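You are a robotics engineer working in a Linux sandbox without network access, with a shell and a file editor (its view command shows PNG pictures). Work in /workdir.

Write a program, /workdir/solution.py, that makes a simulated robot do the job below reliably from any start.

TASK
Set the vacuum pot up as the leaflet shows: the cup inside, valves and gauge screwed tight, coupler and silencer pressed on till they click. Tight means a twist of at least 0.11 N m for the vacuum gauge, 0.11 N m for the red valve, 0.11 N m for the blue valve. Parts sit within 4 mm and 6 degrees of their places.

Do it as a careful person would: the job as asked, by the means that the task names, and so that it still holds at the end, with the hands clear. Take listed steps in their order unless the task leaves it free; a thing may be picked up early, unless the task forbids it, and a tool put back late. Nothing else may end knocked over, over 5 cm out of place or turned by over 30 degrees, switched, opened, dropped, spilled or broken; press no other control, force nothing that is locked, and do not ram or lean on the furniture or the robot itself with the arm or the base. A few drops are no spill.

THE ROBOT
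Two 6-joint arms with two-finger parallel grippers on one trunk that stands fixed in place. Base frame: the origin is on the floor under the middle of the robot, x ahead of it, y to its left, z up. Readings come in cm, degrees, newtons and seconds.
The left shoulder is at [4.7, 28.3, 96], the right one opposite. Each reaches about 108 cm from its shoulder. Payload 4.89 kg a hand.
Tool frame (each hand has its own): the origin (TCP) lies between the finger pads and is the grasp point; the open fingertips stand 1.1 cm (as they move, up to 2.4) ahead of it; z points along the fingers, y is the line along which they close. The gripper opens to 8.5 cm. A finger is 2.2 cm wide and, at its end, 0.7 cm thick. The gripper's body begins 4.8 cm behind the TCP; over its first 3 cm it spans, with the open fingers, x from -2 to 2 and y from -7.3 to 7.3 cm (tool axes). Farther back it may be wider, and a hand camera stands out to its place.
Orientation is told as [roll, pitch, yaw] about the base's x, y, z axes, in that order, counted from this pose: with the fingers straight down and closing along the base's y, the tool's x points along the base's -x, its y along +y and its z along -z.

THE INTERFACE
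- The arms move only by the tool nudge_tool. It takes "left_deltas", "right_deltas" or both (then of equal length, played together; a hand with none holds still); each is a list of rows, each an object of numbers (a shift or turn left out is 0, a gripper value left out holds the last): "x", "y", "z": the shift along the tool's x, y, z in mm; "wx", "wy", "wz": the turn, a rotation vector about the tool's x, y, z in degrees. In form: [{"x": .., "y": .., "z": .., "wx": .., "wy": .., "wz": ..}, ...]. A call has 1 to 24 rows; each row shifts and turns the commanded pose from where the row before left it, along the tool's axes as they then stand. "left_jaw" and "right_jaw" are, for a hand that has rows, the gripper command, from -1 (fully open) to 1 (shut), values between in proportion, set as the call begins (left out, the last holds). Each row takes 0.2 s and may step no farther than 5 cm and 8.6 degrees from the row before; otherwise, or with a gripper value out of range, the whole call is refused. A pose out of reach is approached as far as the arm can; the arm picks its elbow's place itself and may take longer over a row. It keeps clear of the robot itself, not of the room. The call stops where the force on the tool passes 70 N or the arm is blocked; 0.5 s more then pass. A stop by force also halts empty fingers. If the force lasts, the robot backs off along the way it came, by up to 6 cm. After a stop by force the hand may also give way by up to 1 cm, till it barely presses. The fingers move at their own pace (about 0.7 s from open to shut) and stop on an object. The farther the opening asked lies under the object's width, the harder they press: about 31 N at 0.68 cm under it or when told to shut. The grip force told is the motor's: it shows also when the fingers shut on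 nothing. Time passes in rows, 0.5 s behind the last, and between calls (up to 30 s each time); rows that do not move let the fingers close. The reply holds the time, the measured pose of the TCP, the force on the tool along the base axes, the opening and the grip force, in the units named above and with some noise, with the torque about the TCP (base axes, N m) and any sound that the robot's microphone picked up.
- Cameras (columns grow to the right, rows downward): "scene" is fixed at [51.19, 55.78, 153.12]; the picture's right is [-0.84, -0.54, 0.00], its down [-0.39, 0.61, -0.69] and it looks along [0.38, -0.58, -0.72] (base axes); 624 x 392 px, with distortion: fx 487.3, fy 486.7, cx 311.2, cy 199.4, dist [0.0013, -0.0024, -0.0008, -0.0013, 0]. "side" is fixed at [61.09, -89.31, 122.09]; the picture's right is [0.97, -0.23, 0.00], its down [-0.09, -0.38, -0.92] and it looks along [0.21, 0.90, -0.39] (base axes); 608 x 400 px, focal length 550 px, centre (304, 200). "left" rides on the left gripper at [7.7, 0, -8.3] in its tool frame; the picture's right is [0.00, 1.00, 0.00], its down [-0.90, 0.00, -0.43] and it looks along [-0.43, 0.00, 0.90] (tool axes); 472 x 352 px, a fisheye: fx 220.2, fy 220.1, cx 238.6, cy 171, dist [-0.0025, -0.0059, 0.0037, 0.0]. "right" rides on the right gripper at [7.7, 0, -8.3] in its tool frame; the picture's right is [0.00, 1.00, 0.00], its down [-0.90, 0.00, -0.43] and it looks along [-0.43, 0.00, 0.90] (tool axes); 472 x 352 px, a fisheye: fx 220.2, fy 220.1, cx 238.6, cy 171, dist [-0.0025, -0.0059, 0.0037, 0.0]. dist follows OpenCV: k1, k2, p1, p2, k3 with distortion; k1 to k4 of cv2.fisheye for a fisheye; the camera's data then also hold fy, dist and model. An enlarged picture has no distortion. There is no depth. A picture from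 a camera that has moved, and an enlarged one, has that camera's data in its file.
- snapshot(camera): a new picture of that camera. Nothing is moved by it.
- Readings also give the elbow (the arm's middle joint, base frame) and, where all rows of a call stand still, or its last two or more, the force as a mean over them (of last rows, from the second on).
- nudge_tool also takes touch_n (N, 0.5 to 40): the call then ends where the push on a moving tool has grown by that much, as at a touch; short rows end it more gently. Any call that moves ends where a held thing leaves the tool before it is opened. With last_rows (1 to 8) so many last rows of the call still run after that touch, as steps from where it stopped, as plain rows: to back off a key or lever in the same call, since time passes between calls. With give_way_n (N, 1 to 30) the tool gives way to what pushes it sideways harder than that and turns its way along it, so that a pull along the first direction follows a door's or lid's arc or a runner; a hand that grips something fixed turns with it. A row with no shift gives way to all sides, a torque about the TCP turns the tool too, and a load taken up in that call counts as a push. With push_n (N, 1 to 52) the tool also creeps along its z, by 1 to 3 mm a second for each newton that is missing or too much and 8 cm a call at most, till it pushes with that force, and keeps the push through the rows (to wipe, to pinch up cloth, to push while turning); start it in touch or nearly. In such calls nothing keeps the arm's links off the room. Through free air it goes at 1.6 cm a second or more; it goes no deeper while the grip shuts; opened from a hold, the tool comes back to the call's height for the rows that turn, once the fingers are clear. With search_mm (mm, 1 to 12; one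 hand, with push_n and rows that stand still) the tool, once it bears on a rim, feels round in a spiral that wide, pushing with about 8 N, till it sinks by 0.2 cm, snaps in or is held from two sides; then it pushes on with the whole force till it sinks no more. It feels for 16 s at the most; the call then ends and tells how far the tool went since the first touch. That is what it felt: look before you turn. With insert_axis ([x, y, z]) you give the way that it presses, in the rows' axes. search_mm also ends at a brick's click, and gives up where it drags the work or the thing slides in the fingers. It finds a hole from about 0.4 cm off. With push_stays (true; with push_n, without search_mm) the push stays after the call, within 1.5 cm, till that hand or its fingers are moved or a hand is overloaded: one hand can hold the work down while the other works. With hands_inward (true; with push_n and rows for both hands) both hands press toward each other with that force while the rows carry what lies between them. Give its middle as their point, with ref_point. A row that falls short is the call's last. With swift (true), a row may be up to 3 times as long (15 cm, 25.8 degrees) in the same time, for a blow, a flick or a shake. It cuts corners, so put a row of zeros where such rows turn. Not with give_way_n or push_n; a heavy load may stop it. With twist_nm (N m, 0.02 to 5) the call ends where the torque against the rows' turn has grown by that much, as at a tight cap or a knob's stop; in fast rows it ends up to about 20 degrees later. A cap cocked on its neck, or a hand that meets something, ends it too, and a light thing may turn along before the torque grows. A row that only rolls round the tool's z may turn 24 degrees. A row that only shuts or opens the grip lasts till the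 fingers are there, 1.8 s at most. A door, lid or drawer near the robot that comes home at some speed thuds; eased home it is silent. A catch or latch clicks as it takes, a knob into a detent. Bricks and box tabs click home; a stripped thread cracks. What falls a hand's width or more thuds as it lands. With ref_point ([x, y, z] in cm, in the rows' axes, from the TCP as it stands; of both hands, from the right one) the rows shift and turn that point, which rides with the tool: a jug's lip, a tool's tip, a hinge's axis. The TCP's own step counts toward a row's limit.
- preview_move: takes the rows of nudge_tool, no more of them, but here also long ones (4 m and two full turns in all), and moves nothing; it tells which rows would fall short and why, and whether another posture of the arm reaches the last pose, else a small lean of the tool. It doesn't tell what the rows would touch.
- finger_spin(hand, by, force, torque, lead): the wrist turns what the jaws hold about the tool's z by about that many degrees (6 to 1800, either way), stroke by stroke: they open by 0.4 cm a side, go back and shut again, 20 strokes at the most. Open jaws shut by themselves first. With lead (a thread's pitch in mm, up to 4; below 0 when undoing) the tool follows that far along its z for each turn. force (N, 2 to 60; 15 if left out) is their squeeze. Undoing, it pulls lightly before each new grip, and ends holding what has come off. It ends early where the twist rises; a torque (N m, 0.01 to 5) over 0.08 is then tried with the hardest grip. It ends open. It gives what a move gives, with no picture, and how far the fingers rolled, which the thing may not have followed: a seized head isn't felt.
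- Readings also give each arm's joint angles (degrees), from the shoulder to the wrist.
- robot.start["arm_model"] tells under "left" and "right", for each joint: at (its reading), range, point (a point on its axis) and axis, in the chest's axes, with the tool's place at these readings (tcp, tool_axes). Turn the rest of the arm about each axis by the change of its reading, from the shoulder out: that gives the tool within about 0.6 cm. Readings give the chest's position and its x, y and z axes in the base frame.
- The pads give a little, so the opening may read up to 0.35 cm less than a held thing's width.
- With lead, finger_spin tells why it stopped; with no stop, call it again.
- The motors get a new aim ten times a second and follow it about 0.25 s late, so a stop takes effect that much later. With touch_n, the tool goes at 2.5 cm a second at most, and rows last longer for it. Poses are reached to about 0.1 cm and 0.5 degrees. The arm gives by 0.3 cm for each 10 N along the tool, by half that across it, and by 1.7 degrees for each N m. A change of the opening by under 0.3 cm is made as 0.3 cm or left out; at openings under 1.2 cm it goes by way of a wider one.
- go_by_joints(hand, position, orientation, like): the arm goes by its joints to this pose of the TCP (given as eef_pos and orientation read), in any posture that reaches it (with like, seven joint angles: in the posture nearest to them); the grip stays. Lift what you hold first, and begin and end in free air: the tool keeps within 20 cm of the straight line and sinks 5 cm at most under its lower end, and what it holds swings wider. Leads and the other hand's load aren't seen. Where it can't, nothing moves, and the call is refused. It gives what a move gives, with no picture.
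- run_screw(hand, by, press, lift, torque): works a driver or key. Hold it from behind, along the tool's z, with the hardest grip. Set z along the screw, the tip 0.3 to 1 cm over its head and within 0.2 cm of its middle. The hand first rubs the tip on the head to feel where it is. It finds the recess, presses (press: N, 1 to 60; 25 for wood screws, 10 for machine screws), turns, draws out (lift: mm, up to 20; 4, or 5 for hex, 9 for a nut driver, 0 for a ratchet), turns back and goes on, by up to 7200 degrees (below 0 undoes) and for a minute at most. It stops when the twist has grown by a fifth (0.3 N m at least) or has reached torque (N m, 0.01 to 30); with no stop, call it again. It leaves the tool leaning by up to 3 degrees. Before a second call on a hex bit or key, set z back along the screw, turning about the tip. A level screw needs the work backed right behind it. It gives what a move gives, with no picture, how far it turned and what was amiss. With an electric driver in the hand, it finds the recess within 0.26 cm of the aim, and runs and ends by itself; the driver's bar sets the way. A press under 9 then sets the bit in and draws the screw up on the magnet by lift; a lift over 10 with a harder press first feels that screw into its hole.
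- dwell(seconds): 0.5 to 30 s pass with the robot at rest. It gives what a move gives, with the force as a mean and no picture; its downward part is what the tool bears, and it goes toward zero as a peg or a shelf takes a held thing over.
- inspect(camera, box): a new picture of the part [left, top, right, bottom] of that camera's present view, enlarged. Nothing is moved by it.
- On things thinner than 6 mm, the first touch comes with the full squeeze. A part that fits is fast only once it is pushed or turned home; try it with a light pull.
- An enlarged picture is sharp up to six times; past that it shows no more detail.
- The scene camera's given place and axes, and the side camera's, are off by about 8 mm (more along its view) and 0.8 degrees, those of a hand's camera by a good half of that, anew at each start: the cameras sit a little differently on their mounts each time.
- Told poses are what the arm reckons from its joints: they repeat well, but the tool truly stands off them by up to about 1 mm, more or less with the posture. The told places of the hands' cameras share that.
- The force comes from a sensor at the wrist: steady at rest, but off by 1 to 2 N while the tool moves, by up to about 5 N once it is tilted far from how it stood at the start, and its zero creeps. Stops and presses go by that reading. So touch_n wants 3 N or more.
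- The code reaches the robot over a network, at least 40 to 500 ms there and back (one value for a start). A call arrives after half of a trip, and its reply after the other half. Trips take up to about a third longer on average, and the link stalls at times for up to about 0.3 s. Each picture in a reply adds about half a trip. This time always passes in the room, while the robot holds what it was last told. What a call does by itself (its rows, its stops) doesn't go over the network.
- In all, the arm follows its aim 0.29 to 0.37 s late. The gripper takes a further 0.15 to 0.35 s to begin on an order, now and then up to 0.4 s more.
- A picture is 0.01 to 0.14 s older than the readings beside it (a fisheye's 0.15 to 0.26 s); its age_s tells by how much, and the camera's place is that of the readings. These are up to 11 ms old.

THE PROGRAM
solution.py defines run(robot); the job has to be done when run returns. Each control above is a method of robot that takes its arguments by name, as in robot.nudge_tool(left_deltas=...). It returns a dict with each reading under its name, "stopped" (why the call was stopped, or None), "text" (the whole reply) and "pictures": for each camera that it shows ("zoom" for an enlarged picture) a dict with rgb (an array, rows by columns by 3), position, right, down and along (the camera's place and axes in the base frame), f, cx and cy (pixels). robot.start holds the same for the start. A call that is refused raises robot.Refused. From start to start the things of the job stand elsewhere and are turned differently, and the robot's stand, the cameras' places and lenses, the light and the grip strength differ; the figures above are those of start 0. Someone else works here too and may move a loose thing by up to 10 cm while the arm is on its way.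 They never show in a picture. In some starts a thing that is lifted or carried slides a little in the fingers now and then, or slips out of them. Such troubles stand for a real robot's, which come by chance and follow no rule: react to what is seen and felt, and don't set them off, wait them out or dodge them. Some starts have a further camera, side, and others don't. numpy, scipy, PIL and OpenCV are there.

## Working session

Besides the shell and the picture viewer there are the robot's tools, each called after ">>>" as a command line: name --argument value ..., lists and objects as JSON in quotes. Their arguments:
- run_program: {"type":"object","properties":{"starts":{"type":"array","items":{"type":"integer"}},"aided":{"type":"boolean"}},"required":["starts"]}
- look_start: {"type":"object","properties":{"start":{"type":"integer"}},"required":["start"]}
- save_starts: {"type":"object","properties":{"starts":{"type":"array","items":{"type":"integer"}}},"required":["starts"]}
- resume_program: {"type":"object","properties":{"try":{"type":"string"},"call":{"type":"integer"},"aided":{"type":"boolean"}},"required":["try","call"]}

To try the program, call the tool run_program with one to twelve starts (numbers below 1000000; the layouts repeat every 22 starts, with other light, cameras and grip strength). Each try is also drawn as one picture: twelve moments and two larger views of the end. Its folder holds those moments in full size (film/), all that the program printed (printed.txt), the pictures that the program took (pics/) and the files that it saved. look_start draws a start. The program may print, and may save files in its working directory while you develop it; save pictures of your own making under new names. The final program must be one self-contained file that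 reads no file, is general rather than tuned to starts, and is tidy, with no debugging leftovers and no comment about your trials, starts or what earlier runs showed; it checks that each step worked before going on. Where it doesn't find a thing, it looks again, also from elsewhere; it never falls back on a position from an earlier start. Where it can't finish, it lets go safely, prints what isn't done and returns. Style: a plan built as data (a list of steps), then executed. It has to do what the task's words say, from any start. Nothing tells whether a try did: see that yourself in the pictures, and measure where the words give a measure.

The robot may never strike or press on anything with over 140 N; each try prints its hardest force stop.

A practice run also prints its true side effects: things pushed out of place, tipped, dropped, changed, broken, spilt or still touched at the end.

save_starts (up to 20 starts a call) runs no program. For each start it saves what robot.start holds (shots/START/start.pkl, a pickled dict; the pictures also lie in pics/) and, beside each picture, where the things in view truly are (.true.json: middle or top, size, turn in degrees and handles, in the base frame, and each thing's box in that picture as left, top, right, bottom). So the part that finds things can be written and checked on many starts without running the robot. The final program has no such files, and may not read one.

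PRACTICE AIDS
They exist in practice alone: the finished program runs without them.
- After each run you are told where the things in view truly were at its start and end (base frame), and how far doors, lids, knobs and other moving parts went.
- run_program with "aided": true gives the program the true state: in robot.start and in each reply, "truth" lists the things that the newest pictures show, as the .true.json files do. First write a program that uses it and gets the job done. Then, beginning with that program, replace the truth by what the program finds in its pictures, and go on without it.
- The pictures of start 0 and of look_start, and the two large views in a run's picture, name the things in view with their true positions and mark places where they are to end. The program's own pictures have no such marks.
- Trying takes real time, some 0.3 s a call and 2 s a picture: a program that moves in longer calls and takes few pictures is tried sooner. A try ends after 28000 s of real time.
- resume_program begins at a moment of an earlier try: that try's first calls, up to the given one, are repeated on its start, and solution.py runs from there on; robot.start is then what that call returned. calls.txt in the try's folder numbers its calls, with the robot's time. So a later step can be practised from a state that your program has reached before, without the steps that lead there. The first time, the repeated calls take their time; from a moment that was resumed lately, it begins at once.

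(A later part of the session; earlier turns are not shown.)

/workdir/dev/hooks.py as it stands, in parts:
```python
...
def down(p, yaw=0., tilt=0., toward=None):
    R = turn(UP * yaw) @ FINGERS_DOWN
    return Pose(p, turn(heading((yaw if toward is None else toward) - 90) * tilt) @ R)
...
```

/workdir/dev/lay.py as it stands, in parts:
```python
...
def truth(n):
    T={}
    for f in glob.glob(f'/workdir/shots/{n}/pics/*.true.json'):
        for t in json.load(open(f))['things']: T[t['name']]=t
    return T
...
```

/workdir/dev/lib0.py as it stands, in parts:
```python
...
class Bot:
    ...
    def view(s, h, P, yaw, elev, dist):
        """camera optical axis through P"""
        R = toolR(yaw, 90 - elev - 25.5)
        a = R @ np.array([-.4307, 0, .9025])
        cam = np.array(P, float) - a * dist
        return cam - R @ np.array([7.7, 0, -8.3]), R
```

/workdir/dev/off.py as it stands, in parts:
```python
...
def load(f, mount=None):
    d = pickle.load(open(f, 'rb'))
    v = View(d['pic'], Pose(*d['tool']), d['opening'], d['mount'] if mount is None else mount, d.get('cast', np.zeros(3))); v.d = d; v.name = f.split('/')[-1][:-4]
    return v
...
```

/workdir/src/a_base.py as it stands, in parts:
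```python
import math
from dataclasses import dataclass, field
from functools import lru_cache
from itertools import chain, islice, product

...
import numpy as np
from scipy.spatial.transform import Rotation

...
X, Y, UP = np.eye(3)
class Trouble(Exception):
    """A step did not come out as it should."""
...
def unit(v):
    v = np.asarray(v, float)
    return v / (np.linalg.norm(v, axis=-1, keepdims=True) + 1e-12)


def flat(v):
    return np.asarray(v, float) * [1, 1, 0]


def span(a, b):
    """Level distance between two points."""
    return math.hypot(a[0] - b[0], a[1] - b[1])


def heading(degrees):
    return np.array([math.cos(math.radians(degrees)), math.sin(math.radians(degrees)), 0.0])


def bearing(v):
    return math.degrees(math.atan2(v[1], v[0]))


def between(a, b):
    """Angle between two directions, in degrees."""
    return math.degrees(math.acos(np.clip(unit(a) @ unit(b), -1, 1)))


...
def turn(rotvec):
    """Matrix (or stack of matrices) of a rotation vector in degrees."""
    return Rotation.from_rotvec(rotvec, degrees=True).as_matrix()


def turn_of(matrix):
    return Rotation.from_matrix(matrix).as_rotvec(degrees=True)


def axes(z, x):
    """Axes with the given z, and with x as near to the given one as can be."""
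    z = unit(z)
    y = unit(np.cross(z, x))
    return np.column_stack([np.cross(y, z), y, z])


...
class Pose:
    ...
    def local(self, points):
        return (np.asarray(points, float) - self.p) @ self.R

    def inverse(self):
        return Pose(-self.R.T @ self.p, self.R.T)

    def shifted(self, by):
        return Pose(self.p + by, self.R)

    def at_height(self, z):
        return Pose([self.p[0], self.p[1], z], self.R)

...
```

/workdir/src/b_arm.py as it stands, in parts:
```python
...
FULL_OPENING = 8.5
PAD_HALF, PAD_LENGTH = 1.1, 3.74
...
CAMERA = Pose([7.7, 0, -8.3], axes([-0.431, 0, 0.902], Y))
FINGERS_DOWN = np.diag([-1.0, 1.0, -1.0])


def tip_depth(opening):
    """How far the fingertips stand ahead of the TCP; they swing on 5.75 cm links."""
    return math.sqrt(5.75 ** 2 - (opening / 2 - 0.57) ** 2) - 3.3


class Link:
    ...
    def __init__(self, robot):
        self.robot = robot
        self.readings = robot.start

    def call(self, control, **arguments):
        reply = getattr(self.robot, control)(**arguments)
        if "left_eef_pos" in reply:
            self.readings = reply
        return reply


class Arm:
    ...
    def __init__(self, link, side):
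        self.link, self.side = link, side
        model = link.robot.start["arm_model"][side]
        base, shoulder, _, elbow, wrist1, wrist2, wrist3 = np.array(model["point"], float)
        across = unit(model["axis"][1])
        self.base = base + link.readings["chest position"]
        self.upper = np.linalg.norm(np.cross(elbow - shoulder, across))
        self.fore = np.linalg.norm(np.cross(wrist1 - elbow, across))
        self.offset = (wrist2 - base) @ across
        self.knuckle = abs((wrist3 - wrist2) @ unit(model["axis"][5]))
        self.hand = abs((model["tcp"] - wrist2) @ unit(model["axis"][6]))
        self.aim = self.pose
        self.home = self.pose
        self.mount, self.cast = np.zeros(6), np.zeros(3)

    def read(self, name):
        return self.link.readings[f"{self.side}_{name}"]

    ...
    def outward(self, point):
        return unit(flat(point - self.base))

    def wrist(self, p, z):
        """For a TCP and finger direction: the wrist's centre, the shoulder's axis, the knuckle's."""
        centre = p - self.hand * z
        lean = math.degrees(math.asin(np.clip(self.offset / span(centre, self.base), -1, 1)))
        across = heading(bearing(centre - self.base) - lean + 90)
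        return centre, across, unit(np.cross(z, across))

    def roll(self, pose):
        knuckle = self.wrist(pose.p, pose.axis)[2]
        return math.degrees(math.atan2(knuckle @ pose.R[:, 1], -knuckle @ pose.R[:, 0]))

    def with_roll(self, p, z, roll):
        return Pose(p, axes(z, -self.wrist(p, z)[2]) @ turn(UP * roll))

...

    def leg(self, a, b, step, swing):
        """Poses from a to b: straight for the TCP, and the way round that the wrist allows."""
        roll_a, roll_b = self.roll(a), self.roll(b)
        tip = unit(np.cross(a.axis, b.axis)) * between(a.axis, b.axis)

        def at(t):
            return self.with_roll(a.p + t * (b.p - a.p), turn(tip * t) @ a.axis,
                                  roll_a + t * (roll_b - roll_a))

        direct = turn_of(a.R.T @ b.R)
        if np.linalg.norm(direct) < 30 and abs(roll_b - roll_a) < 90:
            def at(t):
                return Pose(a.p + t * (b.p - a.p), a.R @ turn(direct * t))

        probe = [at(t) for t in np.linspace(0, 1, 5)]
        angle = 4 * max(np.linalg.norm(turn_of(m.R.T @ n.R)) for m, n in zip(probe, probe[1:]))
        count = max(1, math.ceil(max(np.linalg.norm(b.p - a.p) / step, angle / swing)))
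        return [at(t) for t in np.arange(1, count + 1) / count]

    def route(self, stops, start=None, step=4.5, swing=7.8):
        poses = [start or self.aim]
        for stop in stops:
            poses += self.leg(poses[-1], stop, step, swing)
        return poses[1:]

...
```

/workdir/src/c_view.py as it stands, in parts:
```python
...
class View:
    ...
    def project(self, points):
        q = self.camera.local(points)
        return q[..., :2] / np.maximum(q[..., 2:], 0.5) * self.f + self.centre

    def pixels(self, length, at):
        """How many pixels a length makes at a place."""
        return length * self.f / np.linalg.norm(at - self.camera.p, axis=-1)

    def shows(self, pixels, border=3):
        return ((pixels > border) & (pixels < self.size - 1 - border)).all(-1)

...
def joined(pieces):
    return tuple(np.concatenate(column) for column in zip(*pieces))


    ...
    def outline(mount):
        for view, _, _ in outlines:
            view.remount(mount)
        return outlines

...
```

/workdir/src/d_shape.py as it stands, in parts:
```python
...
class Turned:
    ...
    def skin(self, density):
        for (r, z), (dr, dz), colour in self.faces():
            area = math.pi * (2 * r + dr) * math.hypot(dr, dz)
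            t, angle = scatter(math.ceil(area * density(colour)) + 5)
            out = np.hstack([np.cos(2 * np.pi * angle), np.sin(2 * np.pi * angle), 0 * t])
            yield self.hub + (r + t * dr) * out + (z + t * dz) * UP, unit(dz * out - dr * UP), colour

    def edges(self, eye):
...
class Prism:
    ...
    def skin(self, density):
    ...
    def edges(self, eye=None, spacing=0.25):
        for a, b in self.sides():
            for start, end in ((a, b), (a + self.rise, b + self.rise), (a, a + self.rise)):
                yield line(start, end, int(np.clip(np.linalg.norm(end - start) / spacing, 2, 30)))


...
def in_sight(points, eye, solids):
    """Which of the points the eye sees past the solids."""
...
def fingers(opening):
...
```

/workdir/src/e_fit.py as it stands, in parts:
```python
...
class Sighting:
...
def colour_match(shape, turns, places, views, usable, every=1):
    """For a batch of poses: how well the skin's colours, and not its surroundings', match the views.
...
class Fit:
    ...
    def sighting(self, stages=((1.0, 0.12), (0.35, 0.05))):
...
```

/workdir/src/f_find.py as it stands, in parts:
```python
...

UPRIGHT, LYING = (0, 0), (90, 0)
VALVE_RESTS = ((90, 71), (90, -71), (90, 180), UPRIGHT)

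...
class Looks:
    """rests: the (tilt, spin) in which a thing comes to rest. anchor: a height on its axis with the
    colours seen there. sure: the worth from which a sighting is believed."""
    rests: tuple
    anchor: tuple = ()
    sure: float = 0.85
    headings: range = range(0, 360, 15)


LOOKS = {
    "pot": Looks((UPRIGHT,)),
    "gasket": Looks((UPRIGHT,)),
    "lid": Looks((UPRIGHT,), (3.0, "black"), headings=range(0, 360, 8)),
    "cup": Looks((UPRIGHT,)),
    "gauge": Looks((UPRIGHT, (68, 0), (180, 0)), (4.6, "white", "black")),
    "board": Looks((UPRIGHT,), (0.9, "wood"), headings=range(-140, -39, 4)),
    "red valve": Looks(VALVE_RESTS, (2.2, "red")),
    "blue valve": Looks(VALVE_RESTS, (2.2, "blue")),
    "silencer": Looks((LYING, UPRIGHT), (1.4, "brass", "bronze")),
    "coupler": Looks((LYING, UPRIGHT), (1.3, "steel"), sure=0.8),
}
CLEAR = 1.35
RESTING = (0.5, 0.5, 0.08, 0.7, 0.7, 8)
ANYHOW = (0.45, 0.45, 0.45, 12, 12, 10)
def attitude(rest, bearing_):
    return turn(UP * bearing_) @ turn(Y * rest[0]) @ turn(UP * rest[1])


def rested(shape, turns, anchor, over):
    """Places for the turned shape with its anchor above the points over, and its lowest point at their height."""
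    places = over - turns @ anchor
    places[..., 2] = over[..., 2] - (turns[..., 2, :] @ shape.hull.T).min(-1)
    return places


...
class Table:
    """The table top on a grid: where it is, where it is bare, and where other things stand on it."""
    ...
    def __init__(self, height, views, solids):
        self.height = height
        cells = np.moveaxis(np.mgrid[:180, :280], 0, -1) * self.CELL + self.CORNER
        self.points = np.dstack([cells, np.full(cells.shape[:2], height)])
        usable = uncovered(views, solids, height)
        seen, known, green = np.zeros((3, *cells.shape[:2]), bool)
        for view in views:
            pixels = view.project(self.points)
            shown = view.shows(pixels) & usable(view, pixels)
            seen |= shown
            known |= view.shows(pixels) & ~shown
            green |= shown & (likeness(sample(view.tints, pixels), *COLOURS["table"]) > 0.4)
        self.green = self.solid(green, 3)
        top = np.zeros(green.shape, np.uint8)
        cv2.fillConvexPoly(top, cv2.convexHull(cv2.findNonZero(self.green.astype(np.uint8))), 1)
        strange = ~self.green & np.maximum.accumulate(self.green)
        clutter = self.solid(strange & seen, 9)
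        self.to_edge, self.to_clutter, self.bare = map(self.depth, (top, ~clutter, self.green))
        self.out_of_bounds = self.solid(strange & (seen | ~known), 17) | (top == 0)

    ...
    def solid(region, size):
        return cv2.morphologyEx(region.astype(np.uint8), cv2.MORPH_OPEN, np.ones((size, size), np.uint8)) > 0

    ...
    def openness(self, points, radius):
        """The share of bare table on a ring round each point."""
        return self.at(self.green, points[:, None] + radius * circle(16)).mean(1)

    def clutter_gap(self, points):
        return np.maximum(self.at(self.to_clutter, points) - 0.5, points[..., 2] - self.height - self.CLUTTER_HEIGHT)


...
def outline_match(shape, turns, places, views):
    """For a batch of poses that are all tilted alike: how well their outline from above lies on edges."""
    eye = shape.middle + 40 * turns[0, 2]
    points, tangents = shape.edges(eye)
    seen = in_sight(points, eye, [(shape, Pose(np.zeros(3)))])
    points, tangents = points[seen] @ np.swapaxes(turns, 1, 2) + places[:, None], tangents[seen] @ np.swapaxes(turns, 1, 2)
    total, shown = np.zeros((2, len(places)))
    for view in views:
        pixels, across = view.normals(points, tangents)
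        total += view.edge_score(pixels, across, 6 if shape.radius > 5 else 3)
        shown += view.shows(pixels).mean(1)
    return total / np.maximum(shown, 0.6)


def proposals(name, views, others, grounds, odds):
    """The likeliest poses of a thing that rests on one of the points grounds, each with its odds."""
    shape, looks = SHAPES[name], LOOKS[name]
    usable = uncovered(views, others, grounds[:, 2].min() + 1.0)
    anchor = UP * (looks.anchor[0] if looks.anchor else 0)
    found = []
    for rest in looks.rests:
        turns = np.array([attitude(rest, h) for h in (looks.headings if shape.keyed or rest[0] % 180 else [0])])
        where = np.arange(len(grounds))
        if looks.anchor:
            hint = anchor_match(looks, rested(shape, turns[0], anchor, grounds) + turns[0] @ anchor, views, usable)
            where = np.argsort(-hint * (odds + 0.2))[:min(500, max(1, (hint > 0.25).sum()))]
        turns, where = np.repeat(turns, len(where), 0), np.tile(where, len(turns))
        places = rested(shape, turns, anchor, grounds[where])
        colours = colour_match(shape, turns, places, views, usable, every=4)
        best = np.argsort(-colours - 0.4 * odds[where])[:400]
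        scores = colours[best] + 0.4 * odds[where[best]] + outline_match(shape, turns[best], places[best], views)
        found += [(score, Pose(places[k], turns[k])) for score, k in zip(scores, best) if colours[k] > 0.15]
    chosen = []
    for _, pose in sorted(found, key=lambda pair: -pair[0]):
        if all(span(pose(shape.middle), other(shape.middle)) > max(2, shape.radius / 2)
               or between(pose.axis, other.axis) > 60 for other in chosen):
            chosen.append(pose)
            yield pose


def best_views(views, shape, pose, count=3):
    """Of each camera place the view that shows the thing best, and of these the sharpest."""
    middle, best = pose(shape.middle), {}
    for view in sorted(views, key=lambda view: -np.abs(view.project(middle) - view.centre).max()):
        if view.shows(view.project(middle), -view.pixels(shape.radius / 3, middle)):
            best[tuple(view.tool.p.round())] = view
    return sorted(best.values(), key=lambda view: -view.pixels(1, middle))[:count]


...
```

```bash
cd /workdir/dev && python - <<'EOF'
from lay import *
for k in ('silencer','hose coupler','red valve','blue valve','vacuum gauge'):
    print(k,[(truth(n)[k]['tilt'],round(truth(n)[k]['centre'][2]-74,1)) for n in range(20) if k in truth(n)])
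EOF
cd ../runs; ls 017_start0 | head -30; cut -c1-260 017_start0/log.txt | tail -42; grep -h "finger" 013_start0/log.txt 014_start0/log.txt 015_start0/log.txt 016_start0/log.txt | cut -c1-420 | head -8
```

```text
silencer [(98, 0.8), (98, 0.8), (98, 0.8), (121, 1.3), (98, 0.8), (98, 0.8), (98, 0.8), (98, 0.8), (98, 0.8), (98, 0.8), (98, 0.8), (98, 0.8), (98, 0.8), (98, 0.8), (98, 0.8), (98, 0.8), (98, 1.7), (98, 0.8), (98, 1.7), (98, 0.8)]
hose coupler [(90, 1.0), (90, 1.0), (85, 1.2), (85, 1.2), (90, 1.0), (90, 1.0), (90, 1.0), (90, 1.0), (90, 1.0), (90, 1.0), (90, 1.0), (90, 1.0), (90, 1.0), (90, 1.0), (90, 1.0), (90, 1.0), (90, 1.0), (90, 1.0), (110, 1.2), (90, 1.0)]
red valve [(100, 1.2), (90, 1.0), (90, 1.0), (90, 2.0), (90, 1.0), (76, 1.6), (90, 1.0), (90, 1.0), (90, 1.0), (90, 1.0), (90, 1.0), (90, 1.0), (90, 1.0), (90, 1.0), (90, 1.0), (90, 1.0), (90, 1.0), (90, 1.0), (90, 1.0), (90, 1.0)]
blue valve [(90, 1.0), (90, 1.9), (90, 1.0), (90, 1.0), (90, 1.9), (90, 1.0), (90, 1.0), (90, 1.0), (90, 1.9), (107, 1.3), (90, 1.0), (90, 1.4), (90, 1.0), (90, 1.3), (90, 1.0), (90, 1.0), (90, 1.0), (90, 1.0), (90, 1.0), (90, 1.4)]
vacuum gauge [(0, 3.6), (68, 1.9), (0, 2.7), (0, 2.7), (0, 2.7), (0, 3.6), (0, 3.6), (0, 2.7), (0, 2.7), (0, 3.6), (0, 2.7), (0, 2.7), (0, 2.7), (0, 3.6), (0, 3.6), (0, 3.6), (0, 2.7), (0, 3.6), (0, 3.6), (0, 3.6)]
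calls.txt
film
film.png
log.txt
pics
printed.txt
solution.py
v011pick.pkl
v016hand.pkl
v021hover.pkl
v028on.pkl
v032free.pkl
  [27] 302.9 snapsh camera=side [79.87, -14.3, 90.54] [-0.5, -75.4, 25.4] F [3.5, 1.0, 5.1] M [0.13, -0.01, 0.33] w 1.79 30.6 | taken
   TRUTH silencer [81.5, -13.5, 90.7] 114.0 1 [88.9, 92.4]
  [29] 305.9 nudge_ right=1 jaw=0.29 [79.87, -14.31, 90.54] [-0.4, -75.4, 25.3] F [0.6, -0.8, 0.2] M [0.09, 0.01, 0.23] w 3.0 0.0 | 
  [30] 305.9 snapsh camera=scene [79.87, -14.31, 90.54] [-0.4, -75.4, 25.3] F [0.6, -0.8, 0.2] M [0.09, 0.01, 0.23] w 3.0 0.0 | taken
  [31] 305.9 snapsh camera=side [79.87, -14.31, 90.54] [-0.4, -75.4, 25.3] F [0.6, -0.8, 0.2] M [0.09, 0.01, 0.23] w 3.0 0.0 | taken
   TRUTH silencer [81.6, -13.5, 90.7] 114.0 0 [88.9, 92.4]
  [33] 308.4 nudge_ right=3 [75.45, -16.45, 91.65] [-0.5, -75.4, 25.3] F [1.1, -1.0, 0.3] M [0.1, 0.06, 0.27] w 3.0 0.1 | 
  [34] 309.7 nudge_ right=2 [75.42, -16.5, 99.6] [-0.4, -75.3, 25.2] F [1.4, -0.7, 0.9] M [0.05, 0.16, 0.26] w 3.0 0.1 | 
  [35] 309.7 snapsh camera=scene [75.42, -16.5, 99.6] [-0.4, -75.3, 25.2] F [1.4, -0.7, 0.9] M [0.05, 0.16, 0.26] w 3.0 0.1 | taken
  [36] 309.7 snapsh camera=side [75.42, -16.5, 99.6] [-0.4, -75.3, 25.2] F [1.4, -0.7, 0.9] M [0.05, 0.16, 0.26] w 3.0 0.1 | taken
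   TRUTH silencer [81.6, -13.5, 90.7] 114.0 0 [88.9, 92.4]
   TRUTH pot lid [85.9, -12.2, 84.7] -14.0 0 [82.9, 86.5]
  [37] 313.9 nudge_ right=13 jaw=1.0 [81.6, -13.88, 96.5] [0.1, 0.0, 20.1] F [0.0, 0.2, 0.1] M [-0.03, 0.0, -0.02] w 0.0 23.8 | 
  [38] 316.8 nudge_ right=10 touch_n=3 [81.67, -13.81, 94.85] [0.1, 0.0, 20.1] F [-0.4, -0.3, 1.0] M [0.05, -0.05, 0.01] w 0.0 23.9 | stopped in row 10 (right hand): the force on the tool changed by as much as was asked; the commanded pose now lies on the row'
  [39] 316.8 snapsh camera=scene [81.67, -13.81, 94.85] [0.1, 0.0, 20.1] F [-0.4, -0.3, 1.0] M [0.05, -0.05, 0.01] w 0.0 23.9 | taken
  [40] 316.8 snapsh camera=side [81.67, -13.81, 94.85] [0.1, 0.0, 20.1] F [-0.4, -0.3, 1.0] M [0.05, -0.05, 0.01] w 0.0 23.9 | taken
   TRUTH silencer [81.6, -13.5, 90.7] 114.0 0 [88.9, 92.4]
  [41] 319.0 nudge_ right=3 push_n=6 [81.69, -13.79, 94.84] [0.1, -0.1, 20.1] F [-0.4, -0.7, 5.9] M [0.08, 0.05, 0.01] w 0.0 24.2 | 
  [42] 319.0 snapsh camera=scene [81.69, -13.79, 94.84] [0.1, -0.1, 20.1] F [-0.4, -0.7, 5.9] M [0.08, 0.05, 0.01] w 0.0 24.2 | taken
  [43] 319.0 snapsh camera=side [81.69, -13.79, 94.84] [0.1, -0.1, 20.1] F [-0.4, -0.7, 5.9] M [0.08, 0.05, 0.01] w 0.0 24.2 | taken
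   TRUTH silencer [81.6, -13.5, 90.7] 114.0 0 [88.9, 92.4]
  [44] 321.4 nudge_ right=3 push_n=10 [81.7, -13.78, 94.83] [0.0, 0.1, 20.1] F [0.0, -0.2, 10.7] M [0.08, 0.0, 0.0] w 0.0 20.6 | 
  [45] 321.4 snapsh camera=scene [81.7, -13.78, 94.83] [0.0, 0.1, 20.1] F [0.0, -0.2, 10.7] M [0.08, 0.0, 0.0] w 0.0 20.6 | taken
  [46] 321.4 snapsh camera=side [81.7, -13.78, 94.83] [0.0, 0.1, 20.1] F [0.0, -0.2, 10.7] M [0.08, 0.0, 0.0] w 0.0 20.6 | taken
   TRUTH silencer [81.6, -13.5, 90.7] 114.0 0 [88.9, 92.4]
  [47] 323.5 nudge_ right=3 push_n=15 [81.73, -13.79, 94.82] [0.0, 0.0, 20.1] F [-0.8, -0.5, 14.5] M [0.1, 0.02, 0.0] w 0.0 21.2 | 
  [48] 323.5 snapsh camera=scene [81.73, -13.79, 94.82] [0.0, 0.0, 20.1] F [-0.8, -0.5, 14.5] M [0.1, 0.02, 0.0] w 0.0 21.2 | taken
  [49] 323.5 snapsh camera=side [81.73, -13.79, 94.82] [0.0, 0.0, 20.1] F [-0.8, -0.5, 14.5] M [0.1, 0.02, 0.0] w 0.0 21.2 | taken
   TRUTH silencer [81.6, -13.5, 90.7] 114.0 1 [88.9, 92.4]
  [50] 325.8 nudge_ right=3 push_n=20 [81.67, -13.8, 94.7] [0.0, -0.2, 20.1] F [-1.0, -0.1, 19.8] M [0.09, 0.04, 0.02] w 0.0 20.9 | heard: snap
  [51] 325.8 snapsh camera=scene [81.67, -13.8, 94.7] [0.0, -0.2, 20.1] F [-1.0, -0.1, 19.8] M [0.09, 0.04, 0.02] w 0.0 20.9 | taken
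  [52] 325.8 snapsh camera=side [81.67, -13.8, 94.7] [0.0, -0.2, 20.1] F [-1.0, -0.1, 19.8] M [0.09, 0.04, 0.02] w 0.0 20.9 | taken
   TRUTH silencer [81.6, -13.5, 90.6] 114.0 0 [88.8, 92.3]
  [53] 328.1 nudge_ right=3 push_n=25 [81.67, -13.81, 94.69] [0.0, -0.3, 20.1] F [-1.7, -0.4, 24.7] M [0.09, 0.09, 0.0] w 0.0 21.1 | 
  [54] 328.1 snapsh camera=scene [81.67, -13.81, 94.69] [0.0, -0.3, 20.1] F [-1.7, -0.4, 24.7] M [0.09, 0.09, 0.0] w 0.0 21.1 | taken
  [55] 328.1 snapsh camera=side [81.67, -13.81, 94.69] [0.0, -0.3, 20.1] F [-1.7, -0.4, 24.7] M [0.09, 0.09, 0.0] w 0.0 21.1 | taken
   TRUTH silencer [81.6, -13.5, 90.6] 114.0 0 [88.8, 92.3]
  [56] 330.4 nudge_ right=3 push_n=32 [81.66, -13.81, 94.69] [0.0, -0.4, 20.1] F [-3.3, -0.9, 32.0] M [0.08, 0.1, 0.03] w 0.0 20.7 | 
  [57] 330.4 snapsh camera=scene [81.66, -13.81, 94.69] [0.0, -0.4, 20.1] F [-3.3, -0.9, 32.0] M [0.08, 0.1, 0.03] w 0.0 20.7 | taken
  [58] 330.4 snapsh camera=side [81.66, -13.81, 94.69] [0.0, -0.4, 20.1] F [-3.3, -0.9, 32.0] M [0.08, 0.1, 0.03] w 0.0 20.7 | taken
   TRUTH silencer [81.6, -13.5, 90.6] 114.0 0 [88.8, 92.3]
  [59] 332.3 nudge_ right=1 [81.68, -13.76, 96.9] [-0.1, 0.0, 20.1] F [-0.4, -0.8, -0.6] M [0.11, -0.06, 0.0] w 0.0 24.4 | 
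  [50] 202.8 finger by=1440 force=15 torque=0.17 lead=1.0 [81.72, -13.85, 91.34] [-0.3, 0.3, -140.1] F [-0.4, -0.4, -0.8] M [0.08, -0.04, -0.01] w 1.44 0.1 | fingers rolled: 1060.0 / strokes: 7
  [43] 186.1 finger by=1440 force=15 torque=0.17 lead=1.0 [81.87, -13.96, 90.83] [0.4, 0.7, -139.5] F [-0.4, -0.1, -0.2] M [0.01, -0.06, -0.01] w 3.24 0.1 | fingers rolled: 1060.0 / strokes: 7
  [1] 207.3 finger by=360 force=15 torque=0.17 lead=1.0 [81.74, -13.85, 90.95] [-0.7, 0.2, 27.8] F [-0.6, -0.1, 0.0] M [0.02, -0.08, 0.0] w 3.28 0.0 | fingers rolled: 1.0 / strokes: 2 / stopped: the twist at the wrist rose to the torque asked for
  [4] 220.2 finger by=360 force=15 torque=0.17 lead=1.0 [81.75, -13.77, 90.94] [-0.6, 0.1, 25.2] F [0.1, 0.1, -0.1] M [-0.01, 0.03, -0.01] w 3.31 0.1 | fingers rolled: 1.0 / strokes: 2 / stopped: the twist at the wrist rose to the torque asked for
```

```bash
cd /workdir && python - <<'EOF'
s=open('src/f_find.py').read()
s=s.replace('''UPRIGHT, LYING = (0, 0), (90, 0)
''','''UPRIGHT = (0, 0)
''')
a=s.index('LOOKS = {'); b=s.index('CLEAR =')
s=s[:a]+'''LOOKS = {
    "pot": Looks((UPRIGHT,), sure=1.5, clear=1.6),
    "gasket": Looks((UPRIGHT,)),
    "lid": Looks((UPRIGHT,), (3.0, "black"), sure=0.95, headings=range(0, 360, 8)),
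    "board": Looks((UPRIGHT,), (0.9, "wood"), sure=1.2, clear=1.6, headings=range(-140, -39, 4)),
    "cup": Looks((UPRIGHT,), sure=1.2, clear=1.5),
    "gauge": Looks((UPRIGHT, (68, 0), (180, 0)), (4.6, "white", "black")),
    "red valve": Looks(VALVE_RESTS, (2.2, "red"), sure=0.8, clear=1.25),
    "blue valve": Looks(VALVE_RESTS, (2.2, "blue"), sure=0.8, clear=1.25),
    "silencer": Looks(((98, 0), UPRIGHT), (1.4, "brass", "bronze"), clear=1.45),
    "coupler": Looks(((90, 0), UPRIGHT), (1.3, "steel"), sure=0.9),
}
'''+s[b:]
s=s.replace('CLEAR = 1.35\n','')
s=s.replace('''    colours seen there. sure: the worth from which a sighting is believed."""''','''    colours seen there. sure, clear: the worth from which a sighting is believed, and not bettered."""''')
s=s.replace("    sure: float = 0.85\n","    sure: float = 1.0\n    clear: float = 1.35\n")
s=s.replace('''        top = np.zeros(green.shape, np.uint8)
        cv2.fillConvexPoly(top, cv2.convexHull(cv2.findNonZero(self.green.astype(np.uint8))), 1)
''','''        top = np.zeros(green.shape, np.uint8)
        if self.green.any():
            cv2.fillConvexPoly(top, cv2.convexHull(cv2.findNonZero(self.green.astype(np.uint8))), 1)
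''')
s=s.replace("> max(2, shape.radius / 2)\n","> 2.5\n")
s=s.replace('''    points, tangents = points[seen] @ np.swapaxes(turns, 1, 2) + places[:, None], tangents[seen] @ np.swapaxes(turns, 1, 2)
''','''    turns = np.swapaxes(turns, 1, 2)
    points, tangents = points[seen] @ turns + places[:, None], tangents[seen] @ turns
''')
s=s.replace('''        colours = colour_match(shape, turns, places, views, usable, every=4)
        best = np.argsort(-colours - 0.4 * odds[where])[:400]
        scores = colours[best] + 0.4 * odds[where[best]] + outline_match(shape, turns[best], places[best], views)
        found += [(score, Pose(places[k], turns[k])) for score, k in zip(scores, best) if colours[k] > 0.15]
''','''        best = np.argsort(-colour_match(shape, turns, places, views, usable, every=4) - 0.4 * odds[where])[:500]
        turns, places = turns[best], places[best]
        colours = colour_match(shape, turns, places, views, usable)
        scores = colours + 0.4 * odds[where[best]] + outline_match(shape, turns, places, views)
        found += [(scores[k], Pose(places[k], turns[k])) for k in np.flatnonzero(colours > 0.15)]
''')
a=s.index('def best_views(')
s=s[:a]+'''def best_views(views, shape, pose):
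    """The views that show the most of a thing."""
    shown = {view: view.shows(view.project(pose(shape.spots))).mean() for view in views}
    ranked = sorted(views, key=lambda view: -shown[view] * view.pixels(1, pose.p))
    return [view for view in ranked if shown[view] > 0.3][:3 if shape.radius < 12 else 5]


@dataclass(frozen=True)
class Seat:
    """A part belongs on another at an offset. It is guided over the last lead cm of its way there,
    lowered till it bears with touch newtons, and sinks further when it is driven home."""
    on: str
    offset: np.ndarray
    lead: float
    touch: float = 4.0
    sink: float = 0.0


SEATS = {
    "cup": Seat("pot", 0.9 * UP, 1.2, 3.0),
    "gasket": Seat("pot", 7.8 * UP, 0.7),
    "lid": Seat("gasket", 1.1 * UP, 0.7, 8.0),
    **{name: Seat("lid", stud + 2.0 * UP, 0.65, sink=0.3) for name, stud in STUDS.items()},
    "silencer": Seat("blue valve", 4.3 * UP, 1.1, sink=0.1),
    "coupler": Seat("red valve", 4.3 * UP, 1.1, sink=0.1),
}
STACK = ("pot", "gasket", "lid")


class Scene:
    """What is known of the table and the things. mounted: the pot and what has been put on it."""

    def __init__(self, table):
        self.table, self.poses, self.mounted, self.home = table, {}, ["pot"], set()

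    @property
    def top(self):
        return [name for name in STACK if name in self.mounted][-1]

    @property
    def loose(self):
        return [name for name in GRIPS if name in self.poses and name not in self.mounted]

    def solids(self, *without):
        return [(SHAPES[name], pose) for name, pose in self.poses.items() if name not in without]

    def put(self, name, pose):
        """Takes a thing's new pose, and moves along what goes with it."""
        if name in self.mounted and name in self.poses:
            motion = pose @ self.poses[name].inverse()
            for other in self.mounted:
                if name == self.top or other in SEATS and SEATS[other].on == name:
                    self.poses[other] = motion @ self.poses[other]
        self.poses[name] = pose

    def seat(self, name):
        """Where a part belongs."""
        seat, base = SEATS[name], self.poses[SEATS[name].on]
        upright = Pose(base.p, axes(UP, base.R[:, 0]))
        return upright(seat.offset - UP * seat.sink * (name in self.home))

    def seated(self, name):
        pose, off = self.poses[name], self.poses[name].p - self.seat(name)
        return math.hypot(*off[:2]) < 0.4 and abs(off[2]) < 0.4 and between(pose.axis, UP) < 6

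    def ground(self, name, points):
        """The points, dropped to the level on which the thing would rest there."""
        if name in self.mounted and name in SEATS:
            return points * [1, 1, 0] + UP * self.seat(name)[2]
        points = points * [1, 1, 0] + UP * self.table.height
        for support, rise in (("board", 0.9), ("lid", 1.2), ("pot", 8.5)):
            if support in self.poses and support != name and name != "pot":
                pose = self.poses[support]
                over = SHAPES[support].gap(pose.local(points * [1, 1, 0] + UP * (pose.p[2] + 0.4))) < 0
                if support != "pot" and (support == "board" or SHAPES[name].radius < 4):
                    points[over, 2] = np.maximum(points[over, 2], pose.p[2] + rise)
        return points

    def resting(self, name, pose, views):
        """The best fit among the poses near this one in which the thing is at rest."""
        shape = SHAPES[name]
        turns = [attitude(rest, bearing(pose.axis if rest[0] % 180 else pose.R[:, 0])) for rest in LOOKS[name].rests]
        turns += [attitude(UPRIGHT, spin) for spin in range(0, 360, 10) if name in VALVES]
        turns = np.array([R for R in turns if between(R[:, 2], pose.axis) < 35])
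        if not len(turns):
            return Sighting(pose)
        places = rested(shape, turns, shape.middle, self.ground(name, np.tile(pose(shape.middle), (len(turns), 1))))
        k = colour_match(shape, turns, places, views, lambda *_: True).argmax()
        return Fit(shape, Pose(places[k], turns[k]), views, self.solids(name), RESTING).sighting()

    def refit(self, name, pose, views, thorough=False):
        """The thing's pose near a guess: at rest, if that fits about as well as any other way."""
        resting = self.resting(name, pose, views)
        if resting.worth >= LOOKS[name].clear and not thorough:
            return resting
        loose = Fit(SHAPES[name], pose, views, self.solids(name), ANYHOW).sighting()
        return loose if loose.worth > resting.worth + (0.07 if len(views) > 1 else 0.3) else resting

    def search(self, name, views):
        """Looks for a thing all over the table, first where it was last seen."""
        shape, table = SHAPES[name], self.table
        step = 2 if shape.radius > 4 else 1
        allowed = table.to_edge > 0 if shape.radius > 5 else ~table.out_of_bounds
        grounds = self.ground(name, table.points[::step, ::step][allowed[::step, ::step]])
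        odds = np.maximum(table.openness(grounds, min(shape.radius, 9) + 1.5), 0.5 * (grounds[:, 2] > table.height))
        others = self.solids(name, *(self.mounted if name in self.mounted else ()))
        guesses = proposals(name, views, others, grounds[odds > 0.15], odds[odds > 0.15]) if odds.any() else ()
        best = Sighting(None)
        for guess in chain([self.poses[name]] if name in self.poses else [], islice(guesses, 4)):
            shown = best_views(views, shape, guess)
            best = max(best, self.refit(name, guess, shown) if shown else best, key=lambda seen: seen.worth)
            if best.worth >= LOOKS[name].clear:
                break
        return best

    def update(self, views):
        """Finds all that may have moved in a survey's views; a loose thing that isn't seen is forgotten."""
        self.table = Table(self.table.height, views, [])
        earlier = {name: self.poses.pop(name) for name in list(self.poses) if name not in self.mounted}
        for name in LOOKS:
            if name in self.mounted and name != self.top:
                continue
            if name == "gauge":
                self.table = Table(self.table.height, views, self.solids())
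            if name in earlier:
                self.poses[name] = earlier[name]
            seen = self.search(name, views)
            if seen.worth >= LOOKS[name].sure:
                self.put(name, seen.pose)
            elif name not in self.mounted:
                self.poses.pop(name, None)
        self.table = Table(self.table.height, views, self.solids())
'''
s=s.replace('''        for support, rise in (("board", 0.9), ("lid", 1.2), ("pot", 8.5)):
            if support in self.poses and support != name and name != "pot":
                pose = self.poses[support]
                over = SHAPES[support].gap(pose.local(points * [1, 1, 0] + UP * (pose.p[2] + 0.4))) < 0
                if support != "pot" and (support == "board" or SHAPES[name].radius < 4):
                    points[over, 2] = np.maximum(points[over, 2], pose.p[2] + rise)
''','''        for support, rise in (("board", 0.9), ("lid", 1.2)):
            if support in self.poses and SHAPES[name].radius < 5:
                pose = self.poses[support]
                over = SHAPES[support].gap(pose.local(points * [1, 1, 0] + UP * (pose.p[2] + 0.4))) < 0
                points[over, 2] = pose.p[2] + rise
''')
s=s.replace('VALVE_RESTS = (','VALVES = ("red valve", "blue valve")\nVALVE_RESTS = (')
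open('src/f_find.py','w').write(s)

s=open('src/b_arm.py').read()
a=s.index('    def leg('); b=s.index('    def route(')
s=s[:a]+'''    def bulk(self, pose):
        """Points round the wrist's housings."""
        centre, across, knuckle = self.wrist(pose.p, pose.axis)
        hubs = centre - self.knuckle * knuckle + np.outer([-8, 0, 8], across)
        return (np.vstack([hubs, centre])[:, None] + 7 * BALL).reshape(-1, 3)

    def leg(self, a, b, step, swing):
        """Poses from a to b: straight for the TCP, and the way round that the wrist allows."""
        roll_a, roll_b = self.roll(a), self.roll(b)
        tip, whole = unit(np.cross(a.axis, b.axis)) * between(a.axis, b.axis), turn_of(a.R.T @ b.R)

        def directly(t):
            return Pose(a.p + t * (b.p - a.p), a.R @ turn(whole * t))

        def by_roll(t):
            return self.with_roll(a.p + t * (b.p - a.p), turn(tip * t) @ a.axis, roll_a + t * (roll_b - roll_a))

        probe = np.linspace(0, 1, 5)
        rolls = [self.roll(directly(t)) for t in probe]
        at = directly if np.linalg.norm(whole) < 100 and np.abs(np.diff(rolls)).max() < 60 else by_roll
        angle = 4 * max(np.linalg.norm(turn_of(at(s).R.T @ at(t).R)) for s, t in zip(probe, probe[1:]))
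        count = max(1, math.ceil(max(np.linalg.norm(b.p - a.p) / step, angle / swing)))
        return [at(t) for t in np.arange(1, count + 1) / count]

'''+s[b:]
s=s.replace('FINGERS_DOWN = np.diag([-1.0, 1.0, -1.0])\n','FINGERS_DOWN = np.diag([-1.0, 1.0, -1.0])\nBALL = unit([corner for corner in product((-1, 0, 1), (-1, 0, 1), (-1, 0)) if any(corner)])\n')
s=s.replace('''        self.aim = self.pose
        self.home = self.pose
''','''        self.aim = self.pose
        self.parking = Pose([48, 1.25 * self.base[1], 105], FINGERS_DOWN)
''')
s=s.replace('''        self.readings = robot.start

''','''        self.readings = robot.start
        self.clicked = False

''')
s=s.replace('''            self.readings = reply
        return reply''','''            self.readings = reply
        self.clicked |= any(sound in str(reply.get("heard")) for sound in ("snap", "click"))
        return reply''')
s=s.replace('''    def wrist(self, p, z):''','''    def leaning(self, p, tilt):
        """The tool at a point, with its fingers tilted outwards from straight down."""
        out = self.outward(p)
        return Pose(p, turn(np.cross(out, UP) * tilt) @ axes(-UP, -out))

    def wrist(self, p, z):''')
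open('src/b_arm.py','w').write(s)
EOF
cat > src/g_plan.py <<'EOF'


# ---------------------------------------------------------------- planning holds and ways

@dataclass(frozen=True)
class Grip:
    """How a part is pinched. band: the stretch of its axis that the pads may bear on. levels: where on
    that axis the fingertips aim. leans: angles between fingers and axis. offsets: how far beside the
    axis the pinch is. bulge: corners that stick out of the round. squeeze: the opening asked."""
    width: float
    band: tuple
    levels: tuple
    leans: tuple = (0, 20, 35, 45, 55, 65, 75, 85)
    offsets: tuple = (0.0,)
    bulge: tuple = ()
    squeeze: float = 0.0
    pace: float = 3.0


VALVE_GRIP = Grip(2.2, (0.3, 4.2), (1.4, 2.0, 2.6), bulge=((1.68, 0.52, 0), (1.68, -0.52, 0)))
GRIPS = {
    "cup": Grip(5.72, (3.5, 6.0), (4.2,), (0, 10, 18, 26), squeeze=5.33, pace=2.0),
    "gasket": Grip(1.7, (0.1, 1.8), (0.7, 1.0), (0, 12, 22, 32), offsets=(-7.83, 7.83)),
    "lid": Grip(2.4, (1.4, 3.4), (2.1, 2.5), (0, 12, 24, 35)),
    "gauge": Grip(5.0, (3.6, 5.4), (3.6, 4.1, 4.6)),
    "red valve": VALVE_GRIP,
    "blue valve": VALVE_GRIP,
    "silencer": Grip(1.75, (0.0, 1.35), (0.5, 0.85, 1.2)),
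    "coupler": Grip(2.02, (0.1, 2.3), (0.6, 1.0, 1.4)),
}
BACK_OFF = 4.0


@dataclass
class Hold:
    """tool: the hand's pose in the part's frame. chord: how much of the part's axis the pads cover."""
    name: str
    tool: Pose
    width: float
    chord: float
    opening: float = 0.0


@dataclass
class Transfer:
    arm: Arm
    hold: Hold
    target: Pose
    cost: float


@lru_cache
def hand_points(opening):
    """Points on the hand in the tool frame, and how much room each of them needs."""
    groups = []
    for piece, (spacing, need) in zip(fingers(opening).pieces, np.repeat([(0.35, 0), (0.7, 0.05), (1.2, 0.2)], 2, 0)):
        points = [face[0] for face in piece.skin(lambda _: 0.25 / spacing ** 2)]
        groups.append((FINGER_FRAME(np.vstack(points + [edge[0] for edge in piece.edges(spacing=spacing)])), need))
    for piece in HAND_BODY.pieces:
        groups.append((np.vstack([face[0] for face in piece.skin(lambda _: 0.25)] + [piece.hull]), 0.5))
    return joined([(points, np.full(len(points), need)) for points, need in groups])


def room(scene, arm, tool, opening, without=(), load=None):
    """How much room is to spare round the hand, and round what it holds (cm)."""
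    points, needs = hand_points(round(opening, 1))
    points = np.vstack([tool(points), arm.bulk(tool)])
    if load:
        points = np.vstack([points, (tool @ load.tool.inverse())(SHAPES[load.name].hull)])
    needs = np.r_[needs, np.full(len(points) - len(needs), 0.3)]
    beside = np.minimum(gap(points, scene.solids(*without)), scene.table.clutter_gap(points))
    above = points[:, 2] - scene.table.height
    return min((beside - needs).min(), 4 * ((above - needs).min() - 0.12))


def holds(name, pose, leans):
    """The ways to pinch a part from above."""
    grip = GRIPS[name]
    around = pose.R.T @ axes(pose.axis, UP if abs(pose.axis[2]) < 0.9 else X)
    band = np.arange(*grip.band, 0.05)[:, None] * UP
    for lean, azimuth, flip in product(leans, range(0, 360, 15), (1, -1)):
        radial = around @ heading(azimuth)
        z, y = -UP * math.cos(math.radians(lean)) - radial * math.sin(math.radians(lean)), flip * np.cross(UP, radial)
        if between(pose.R @ z, -UP) > 56 or abs(pose.R[2] @ y) > 0.45 or (lean == 0 and flip < 0):
            continue
        sides = [grip.width / 2, -grip.width / 2] + [y @ corner for corner in grip.bulge]
        width, R = max(sides) - min(sides), np.column_stack([np.cross(y, z), y, z])
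        for level, bite, offset in product(grip.levels, (0.1, 0.45, 0.8), grip.offsets):
            tool = Pose(level * UP + (offset + (max(sides) + min(sides)) / 2) * y - (tip_depth(width) - bite) * z, R)
            along = tool.local(band)
            covered_ = (np.abs(along[:, 0]) < PAD_HALF - 0.1) & (along[:, 2] < tip_depth(width) - 0.15)
            if covered_.sum() * 0.05 > 0.7:
                yield Hold(name, tool, width, covered_.sum() * 0.05)


def strain(arm, tool, rise):
    """The cost of taking a pose and rising from it; endless where the arm can't."""
    slack = min(arm.slack(tool), arm.slack(tool.shifted(rise * UP)))
    if slack < 0.8:
        return math.inf
    return 0.15 * max(0, 4 - slack) + between(tool.axis, -UP) / 200 + abs(arm.roll(tool)) / 500


def approach_room(scene, arm, tool, opening, without=()):
    spare = GAP_CAP
    for back in (0, 1.2, 2.5, BACK_OFF):
        spare = min(spare, room(scene, arm, tool.shifted(-back * tool.axis), opening, without))
        if spare < 0:
            break
    return spare


def pick_cost(scene, arm, hold):
    """Chooses the hold's opening, and tells what the lack of room costs."""
    tool, costs = scene.poses[hold.name] @ hold.tool, []
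    if room(scene, arm, tool, hold.width, [hold.name]) < 0:
        return math.inf
    for side in (0.6, 0.35):
        spare = approach_room(scene, arm, tool, hold.width + 2 * side)
        costs.append((3 * max(0, 0.5 - spare) if spare > 0.05 else math.inf, hold.width + 2 * side))
        if spare >= 0.35:
            break
    cost, hold.opening = min(costs)
    return cost


def best_target(scene, arm, hold, targets):
    """Of (pose, cost) pairs for the held part: the one that is best to put it down at, and its whole cost."""
    rise = 9.5 if hold.name == "cup" else 3.0
    options = [(cost + strain(arm, target @ hold.tool, rise), target) for target, cost in targets]
    best = (math.inf, None)
    for cost, target in sorted(options, key=lambda option: option[0])[:30]:
        if cost >= best[0]:
            break
        tool = target @ hold.tool
        spare = min(approach_room(scene, arm, tool, hold.opening, [hold.name]),
                    *(room(scene, arm, tool.shifted(up * UP), hold.width, [hold.name]) for up in (0, 2.5)))
        if spare > 0.05:
            best = min(best, (cost + 2 * max(0, 0.7 - spare), target), key=lambda option: option[0])
    return best


def plan_transfer(scene, arms, name, targets, leans=None):
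    """The best arm, hold and target for taking a part to one of targets(arm); None if there is none."""
    pose = scene.poses[name]
    options = [(0.6 * max(0, 1.8 - hold.chord) + strain(arm, pose @ hold.tool, 2.5), arm, replace(hold))
               for hold in holds(name, pose, leans or GRIPS[name].leans) for arm in arms]
    places, found = {arm: targets(arm) for arm in arms}, []
    for cost, arm, hold in sorted(options, key=lambda option: option[0]):
        best = min([transfer.cost for transfer in found], default=math.inf)
        if cost >= best or len(found) >= 30:
            break
        cost += pick_cost(scene, arm, hold)
        if cost < best:
            placing, target = best_target(scene, arm, hold, places[arm])
            if target:
                found.append(Transfer(arm, hold, target, cost + placing))
    return min(found, key=lambda transfer: transfer.cost, default=None)


def seat_targets(scene, arm, name):
    """The part on its seat, turned every way; a lid is best with no stud far from the arm."""
    seat, now = scene.seat(name), scene.poses[name]
    for spin in range(-180, 180, 15):
        target = Pose(seat, axes(UP, turn(UP * spin) @ now.R[:, 0] if now.axis[2] > 0.7 else heading(spin)))
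        cost = abs(spin) / 300 if now.axis[2] > 0.7 else 0.0
        if name == "lid":
            cost += 0.25 * (max(span(target(stud), arm.base) for stud in STUDS.values()) - span(seat, arm.base) - 2)
        if name != "cup" or abs(spin) <= 75:
            yield target, cost


def spare_targets(scene, arm, name, shun):
    """The part at rest on free spots of the table, away from the points shun, with its top toward the arm."""
    shape, now, table = SHAPES[name], scene.poses[name], scene.table
    rest = min(LOOKS[name].rests, key=lambda rest: abs(rest[0] - min(between(now.axis, UP), 100)))
    spots = table.points[::4, ::4].reshape(-1, 3)
    taken = np.vstack([shun] + [pose(solid.spots) for solid, pose in scene.solids(name)]
                      + [pose(solid.hull) for solid, pose in scene.solids(name)])
    free = np.minimum(cKDTree(taken[:, :2]).query(spots[:, :2])[0], table.at(table.to_clutter, spots) - 4)
    free = np.minimum(free, table.at(table.to_edge, spots) - 1) - shape.radius
    reach = np.linalg.norm(flat(spots - arm.base), axis=1)
    costs = (0.3 * np.maximum(0, 5 - free) + 0.1 * np.maximum(0, reach - 80)
             + 0.01 * np.linalg.norm(flat(spots - now.p), axis=1))
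    for k in [k for k in np.argsort(costs) if free[k] > 1][:6]:
        for spin in range(-180, 180, 30):
            axis = attitude(rest, bearing(arm.base - spots[k]) + spin)[:, 2]
            R = turn(UP * (bearing(axis) - bearing(now.axis) if rest[0] else spin)) @ now.R
            R = turn(unit(np.cross(R[:, 2], axis)) * between(R[:, 2], axis)) @ R
            yield Pose(rested(shape, R, shape.middle, spots[k]), R), costs[k] + abs(spin) / 200


def within_reach(arm, pose):
    for _ in range(30):
        if not -50 < arm.slack(pose) < 1.0:
            break
        pose = pose.shifted(-0.7 * arm.outward(pose.p))
    return pose


def plan_way(scene, arm, goal, load=None):
    """The stops of the lowest way to a pose that keeps clear of everything."""
    def spare(pose):
        return room(scene, arm, pose, arm.opening, [load.name] if load else (), load)

    start, ways = arm.aim, []
    wanted = min(1.5, 0.8 * spare(start), 0.8 * spare(goal))
    for rise in (None, *range(0, 25, 3)):
        level = max(start.p[2], goal.p[2]) + (rise or 0)
        corners = [] if rise is None else [within_reach(arm, end.at_height(level)) for end in (start, goal)]
        poses = arm.route(corners + [goal], step=1.5, swing=6)
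        if min(map(arm.slack, poses)) < min(0.3, arm.slack(start)):
            continue
        spares = [spare(pose) - min(1.5, wanted + 0.25 * min(span(pose.p, start.p), span(pose.p, goal.p)))
                  for pose in poses]
        ways.append((min(spares), corners + [goal]))
        if min(spares) >= 0:
            break
    lack, stops = max(ways, key=lambda way: way[0], default=(-math.inf, None))
    if lack < -0.8:
        raise Trouble("there is no clear way for the arm")
    return stops


def plan_looks(scene, arm, name, variant=0):
    """Two tool poses from which the hand's camera sees a thing well, and from different sides."""
    shape, pose = SHAPES[name], scene.poses[name]
    middle, options = pose(shape.middle), []
    distance = 21 if shape.radius < 5 else 28
    spots = pose(shape.spots + 0.05 * shape.normals)[::6]
    for swing, dip in product(range(-100 + 12 * (variant % 2), 101, 25), (76, 63, 50, 37)):
        ahead = heading(bearing(middle - arm.base) + swing)
        along = ahead * math.cos(math.radians(dip)) - UP * math.sin(math.radians(dip))
        tool = Pose(middle - distance * along, axes(along, np.cross(UP, ahead))) @ CAMERA.inverse()
        if arm.slack(tool) > 1 and room(scene, arm, tool, FULL_OPENING) > 1.5:
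            seen = in_sight(spots, middle - distance * along, scene.solids(name)).mean()
            options.append((seen - abs(swing) / 700 - abs(dip - 58 + 12 * (variant // 2)) / 200, along, tool))
    pairs = [(a[0] + b[0] - abs(between(a[1], b[1]) - 45) / 60, a[2], b[2]) for a, b in combinations(options, 2)]
    if not pairs:
        raise Trouble(f"there is no place to look at the {name} from")
    return sorted(max(pairs, key=lambda pair: pair[0])[1:], key=lambda tool: np.linalg.norm(tool.p - arm.aim.p))


def stud_slack(scene, arm, shift):
    """The least reach left for upright work above the studs, with the pot shifted."""
    return min(arm.slack(arm.leaning(scene.poses["lid"](stud) + shift + 12 * UP, 0)) for stud in STUDS.values())


def plan_slide(scene, arms):
    """Where to slide the pot so that an arm can work straight down on all studs.

    Gives that arm, the points that the pot's middle passes, and the loose parts that lie in the way."""
    table, start = scene.table, scene.poses["pot"].p
    outlines = {name: cKDTree(scene.poses[name](np.vstack([SHAPES[name].hull, SHAPES[name].spots]))[:, :2])
                for name in scene.loose + ["board"] if name in scene.poses}
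    options = []
    for shift in ([x, y, 0] for x in range(-24, 3, 1) for y in range(-36, 37, 2)):
        end = start + shift
        slack, arm = max(((stud_slack(scene, arm, shift), arm) for arm in arms), key=lambda pair: pair[0])
        if slack < 1 or table.at(table.to_edge, end) < 9:
            continue
        track = np.linspace(start, end, 25)
        gaps = {name: outline.query(track[:, :2])[0] - 7.4 for name, outline in outlines.items()}
        gaps["clutter"] = table.at(table.to_clutter, track) - 9
        blocked = [name for name, along in gaps.items() if along.min() < min(0.9, along[0] - 0.05)]
        if set(blocked) <= set(scene.loose):
            crowding = sum(max(0, 6 - gaps[name][-1]) for name in scene.loose if name not in blocked)
            cost = 0.04 * np.linalg.norm(shift) + 0.3 * max(0, 3 - slack) + 0.15 * crowding + 2.5 * len(blocked)
            options.append((cost, arm, track, blocked))
    if not options:
        raise Trouble("there is no free place for the pot within reach")
    return min(options, key=lambda option: option[0])[1:]
EOF
python - <<'EOF'
s=open('/workdir/src/a_base.py').read()
s=s.replace('from dataclasses import dataclass, field','from dataclasses import dataclass, field, replace').replace('import chain, islice, product','import chain, combinations, islice, product').replace('from scipy.spatial.transform','from scipy.spatial import cKDTree\nfrom scipy.spatial.transform')
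open('/workdir/src/a_base.py','w').write(s)
EOF
grep -n "heard" runs/017_start0/calls.txt | head -3; python - <<'EOF'
import pickle
d=pickle.load(open('/workdir/shots/0/start.pkl','rb')); print(d.keys())
EOF
```

```text
dict_keys(['stopped', 'text', 'clock', 'left_eef_pos', 'left_orientation', 'left_wrist_force', 'left_moment', 'left_width', 'left_gripper_force', 'left_joint angles', 'left_elbow', 'right_eef_pos', 'right_orientation', 'right_wrist_force', 'right_moment', 'right_width', 'right_gripper_force', 'right_joint angles', 'right_elbow', 'chest position', 'chest axes', 'pictures', 'arm_model'])
```

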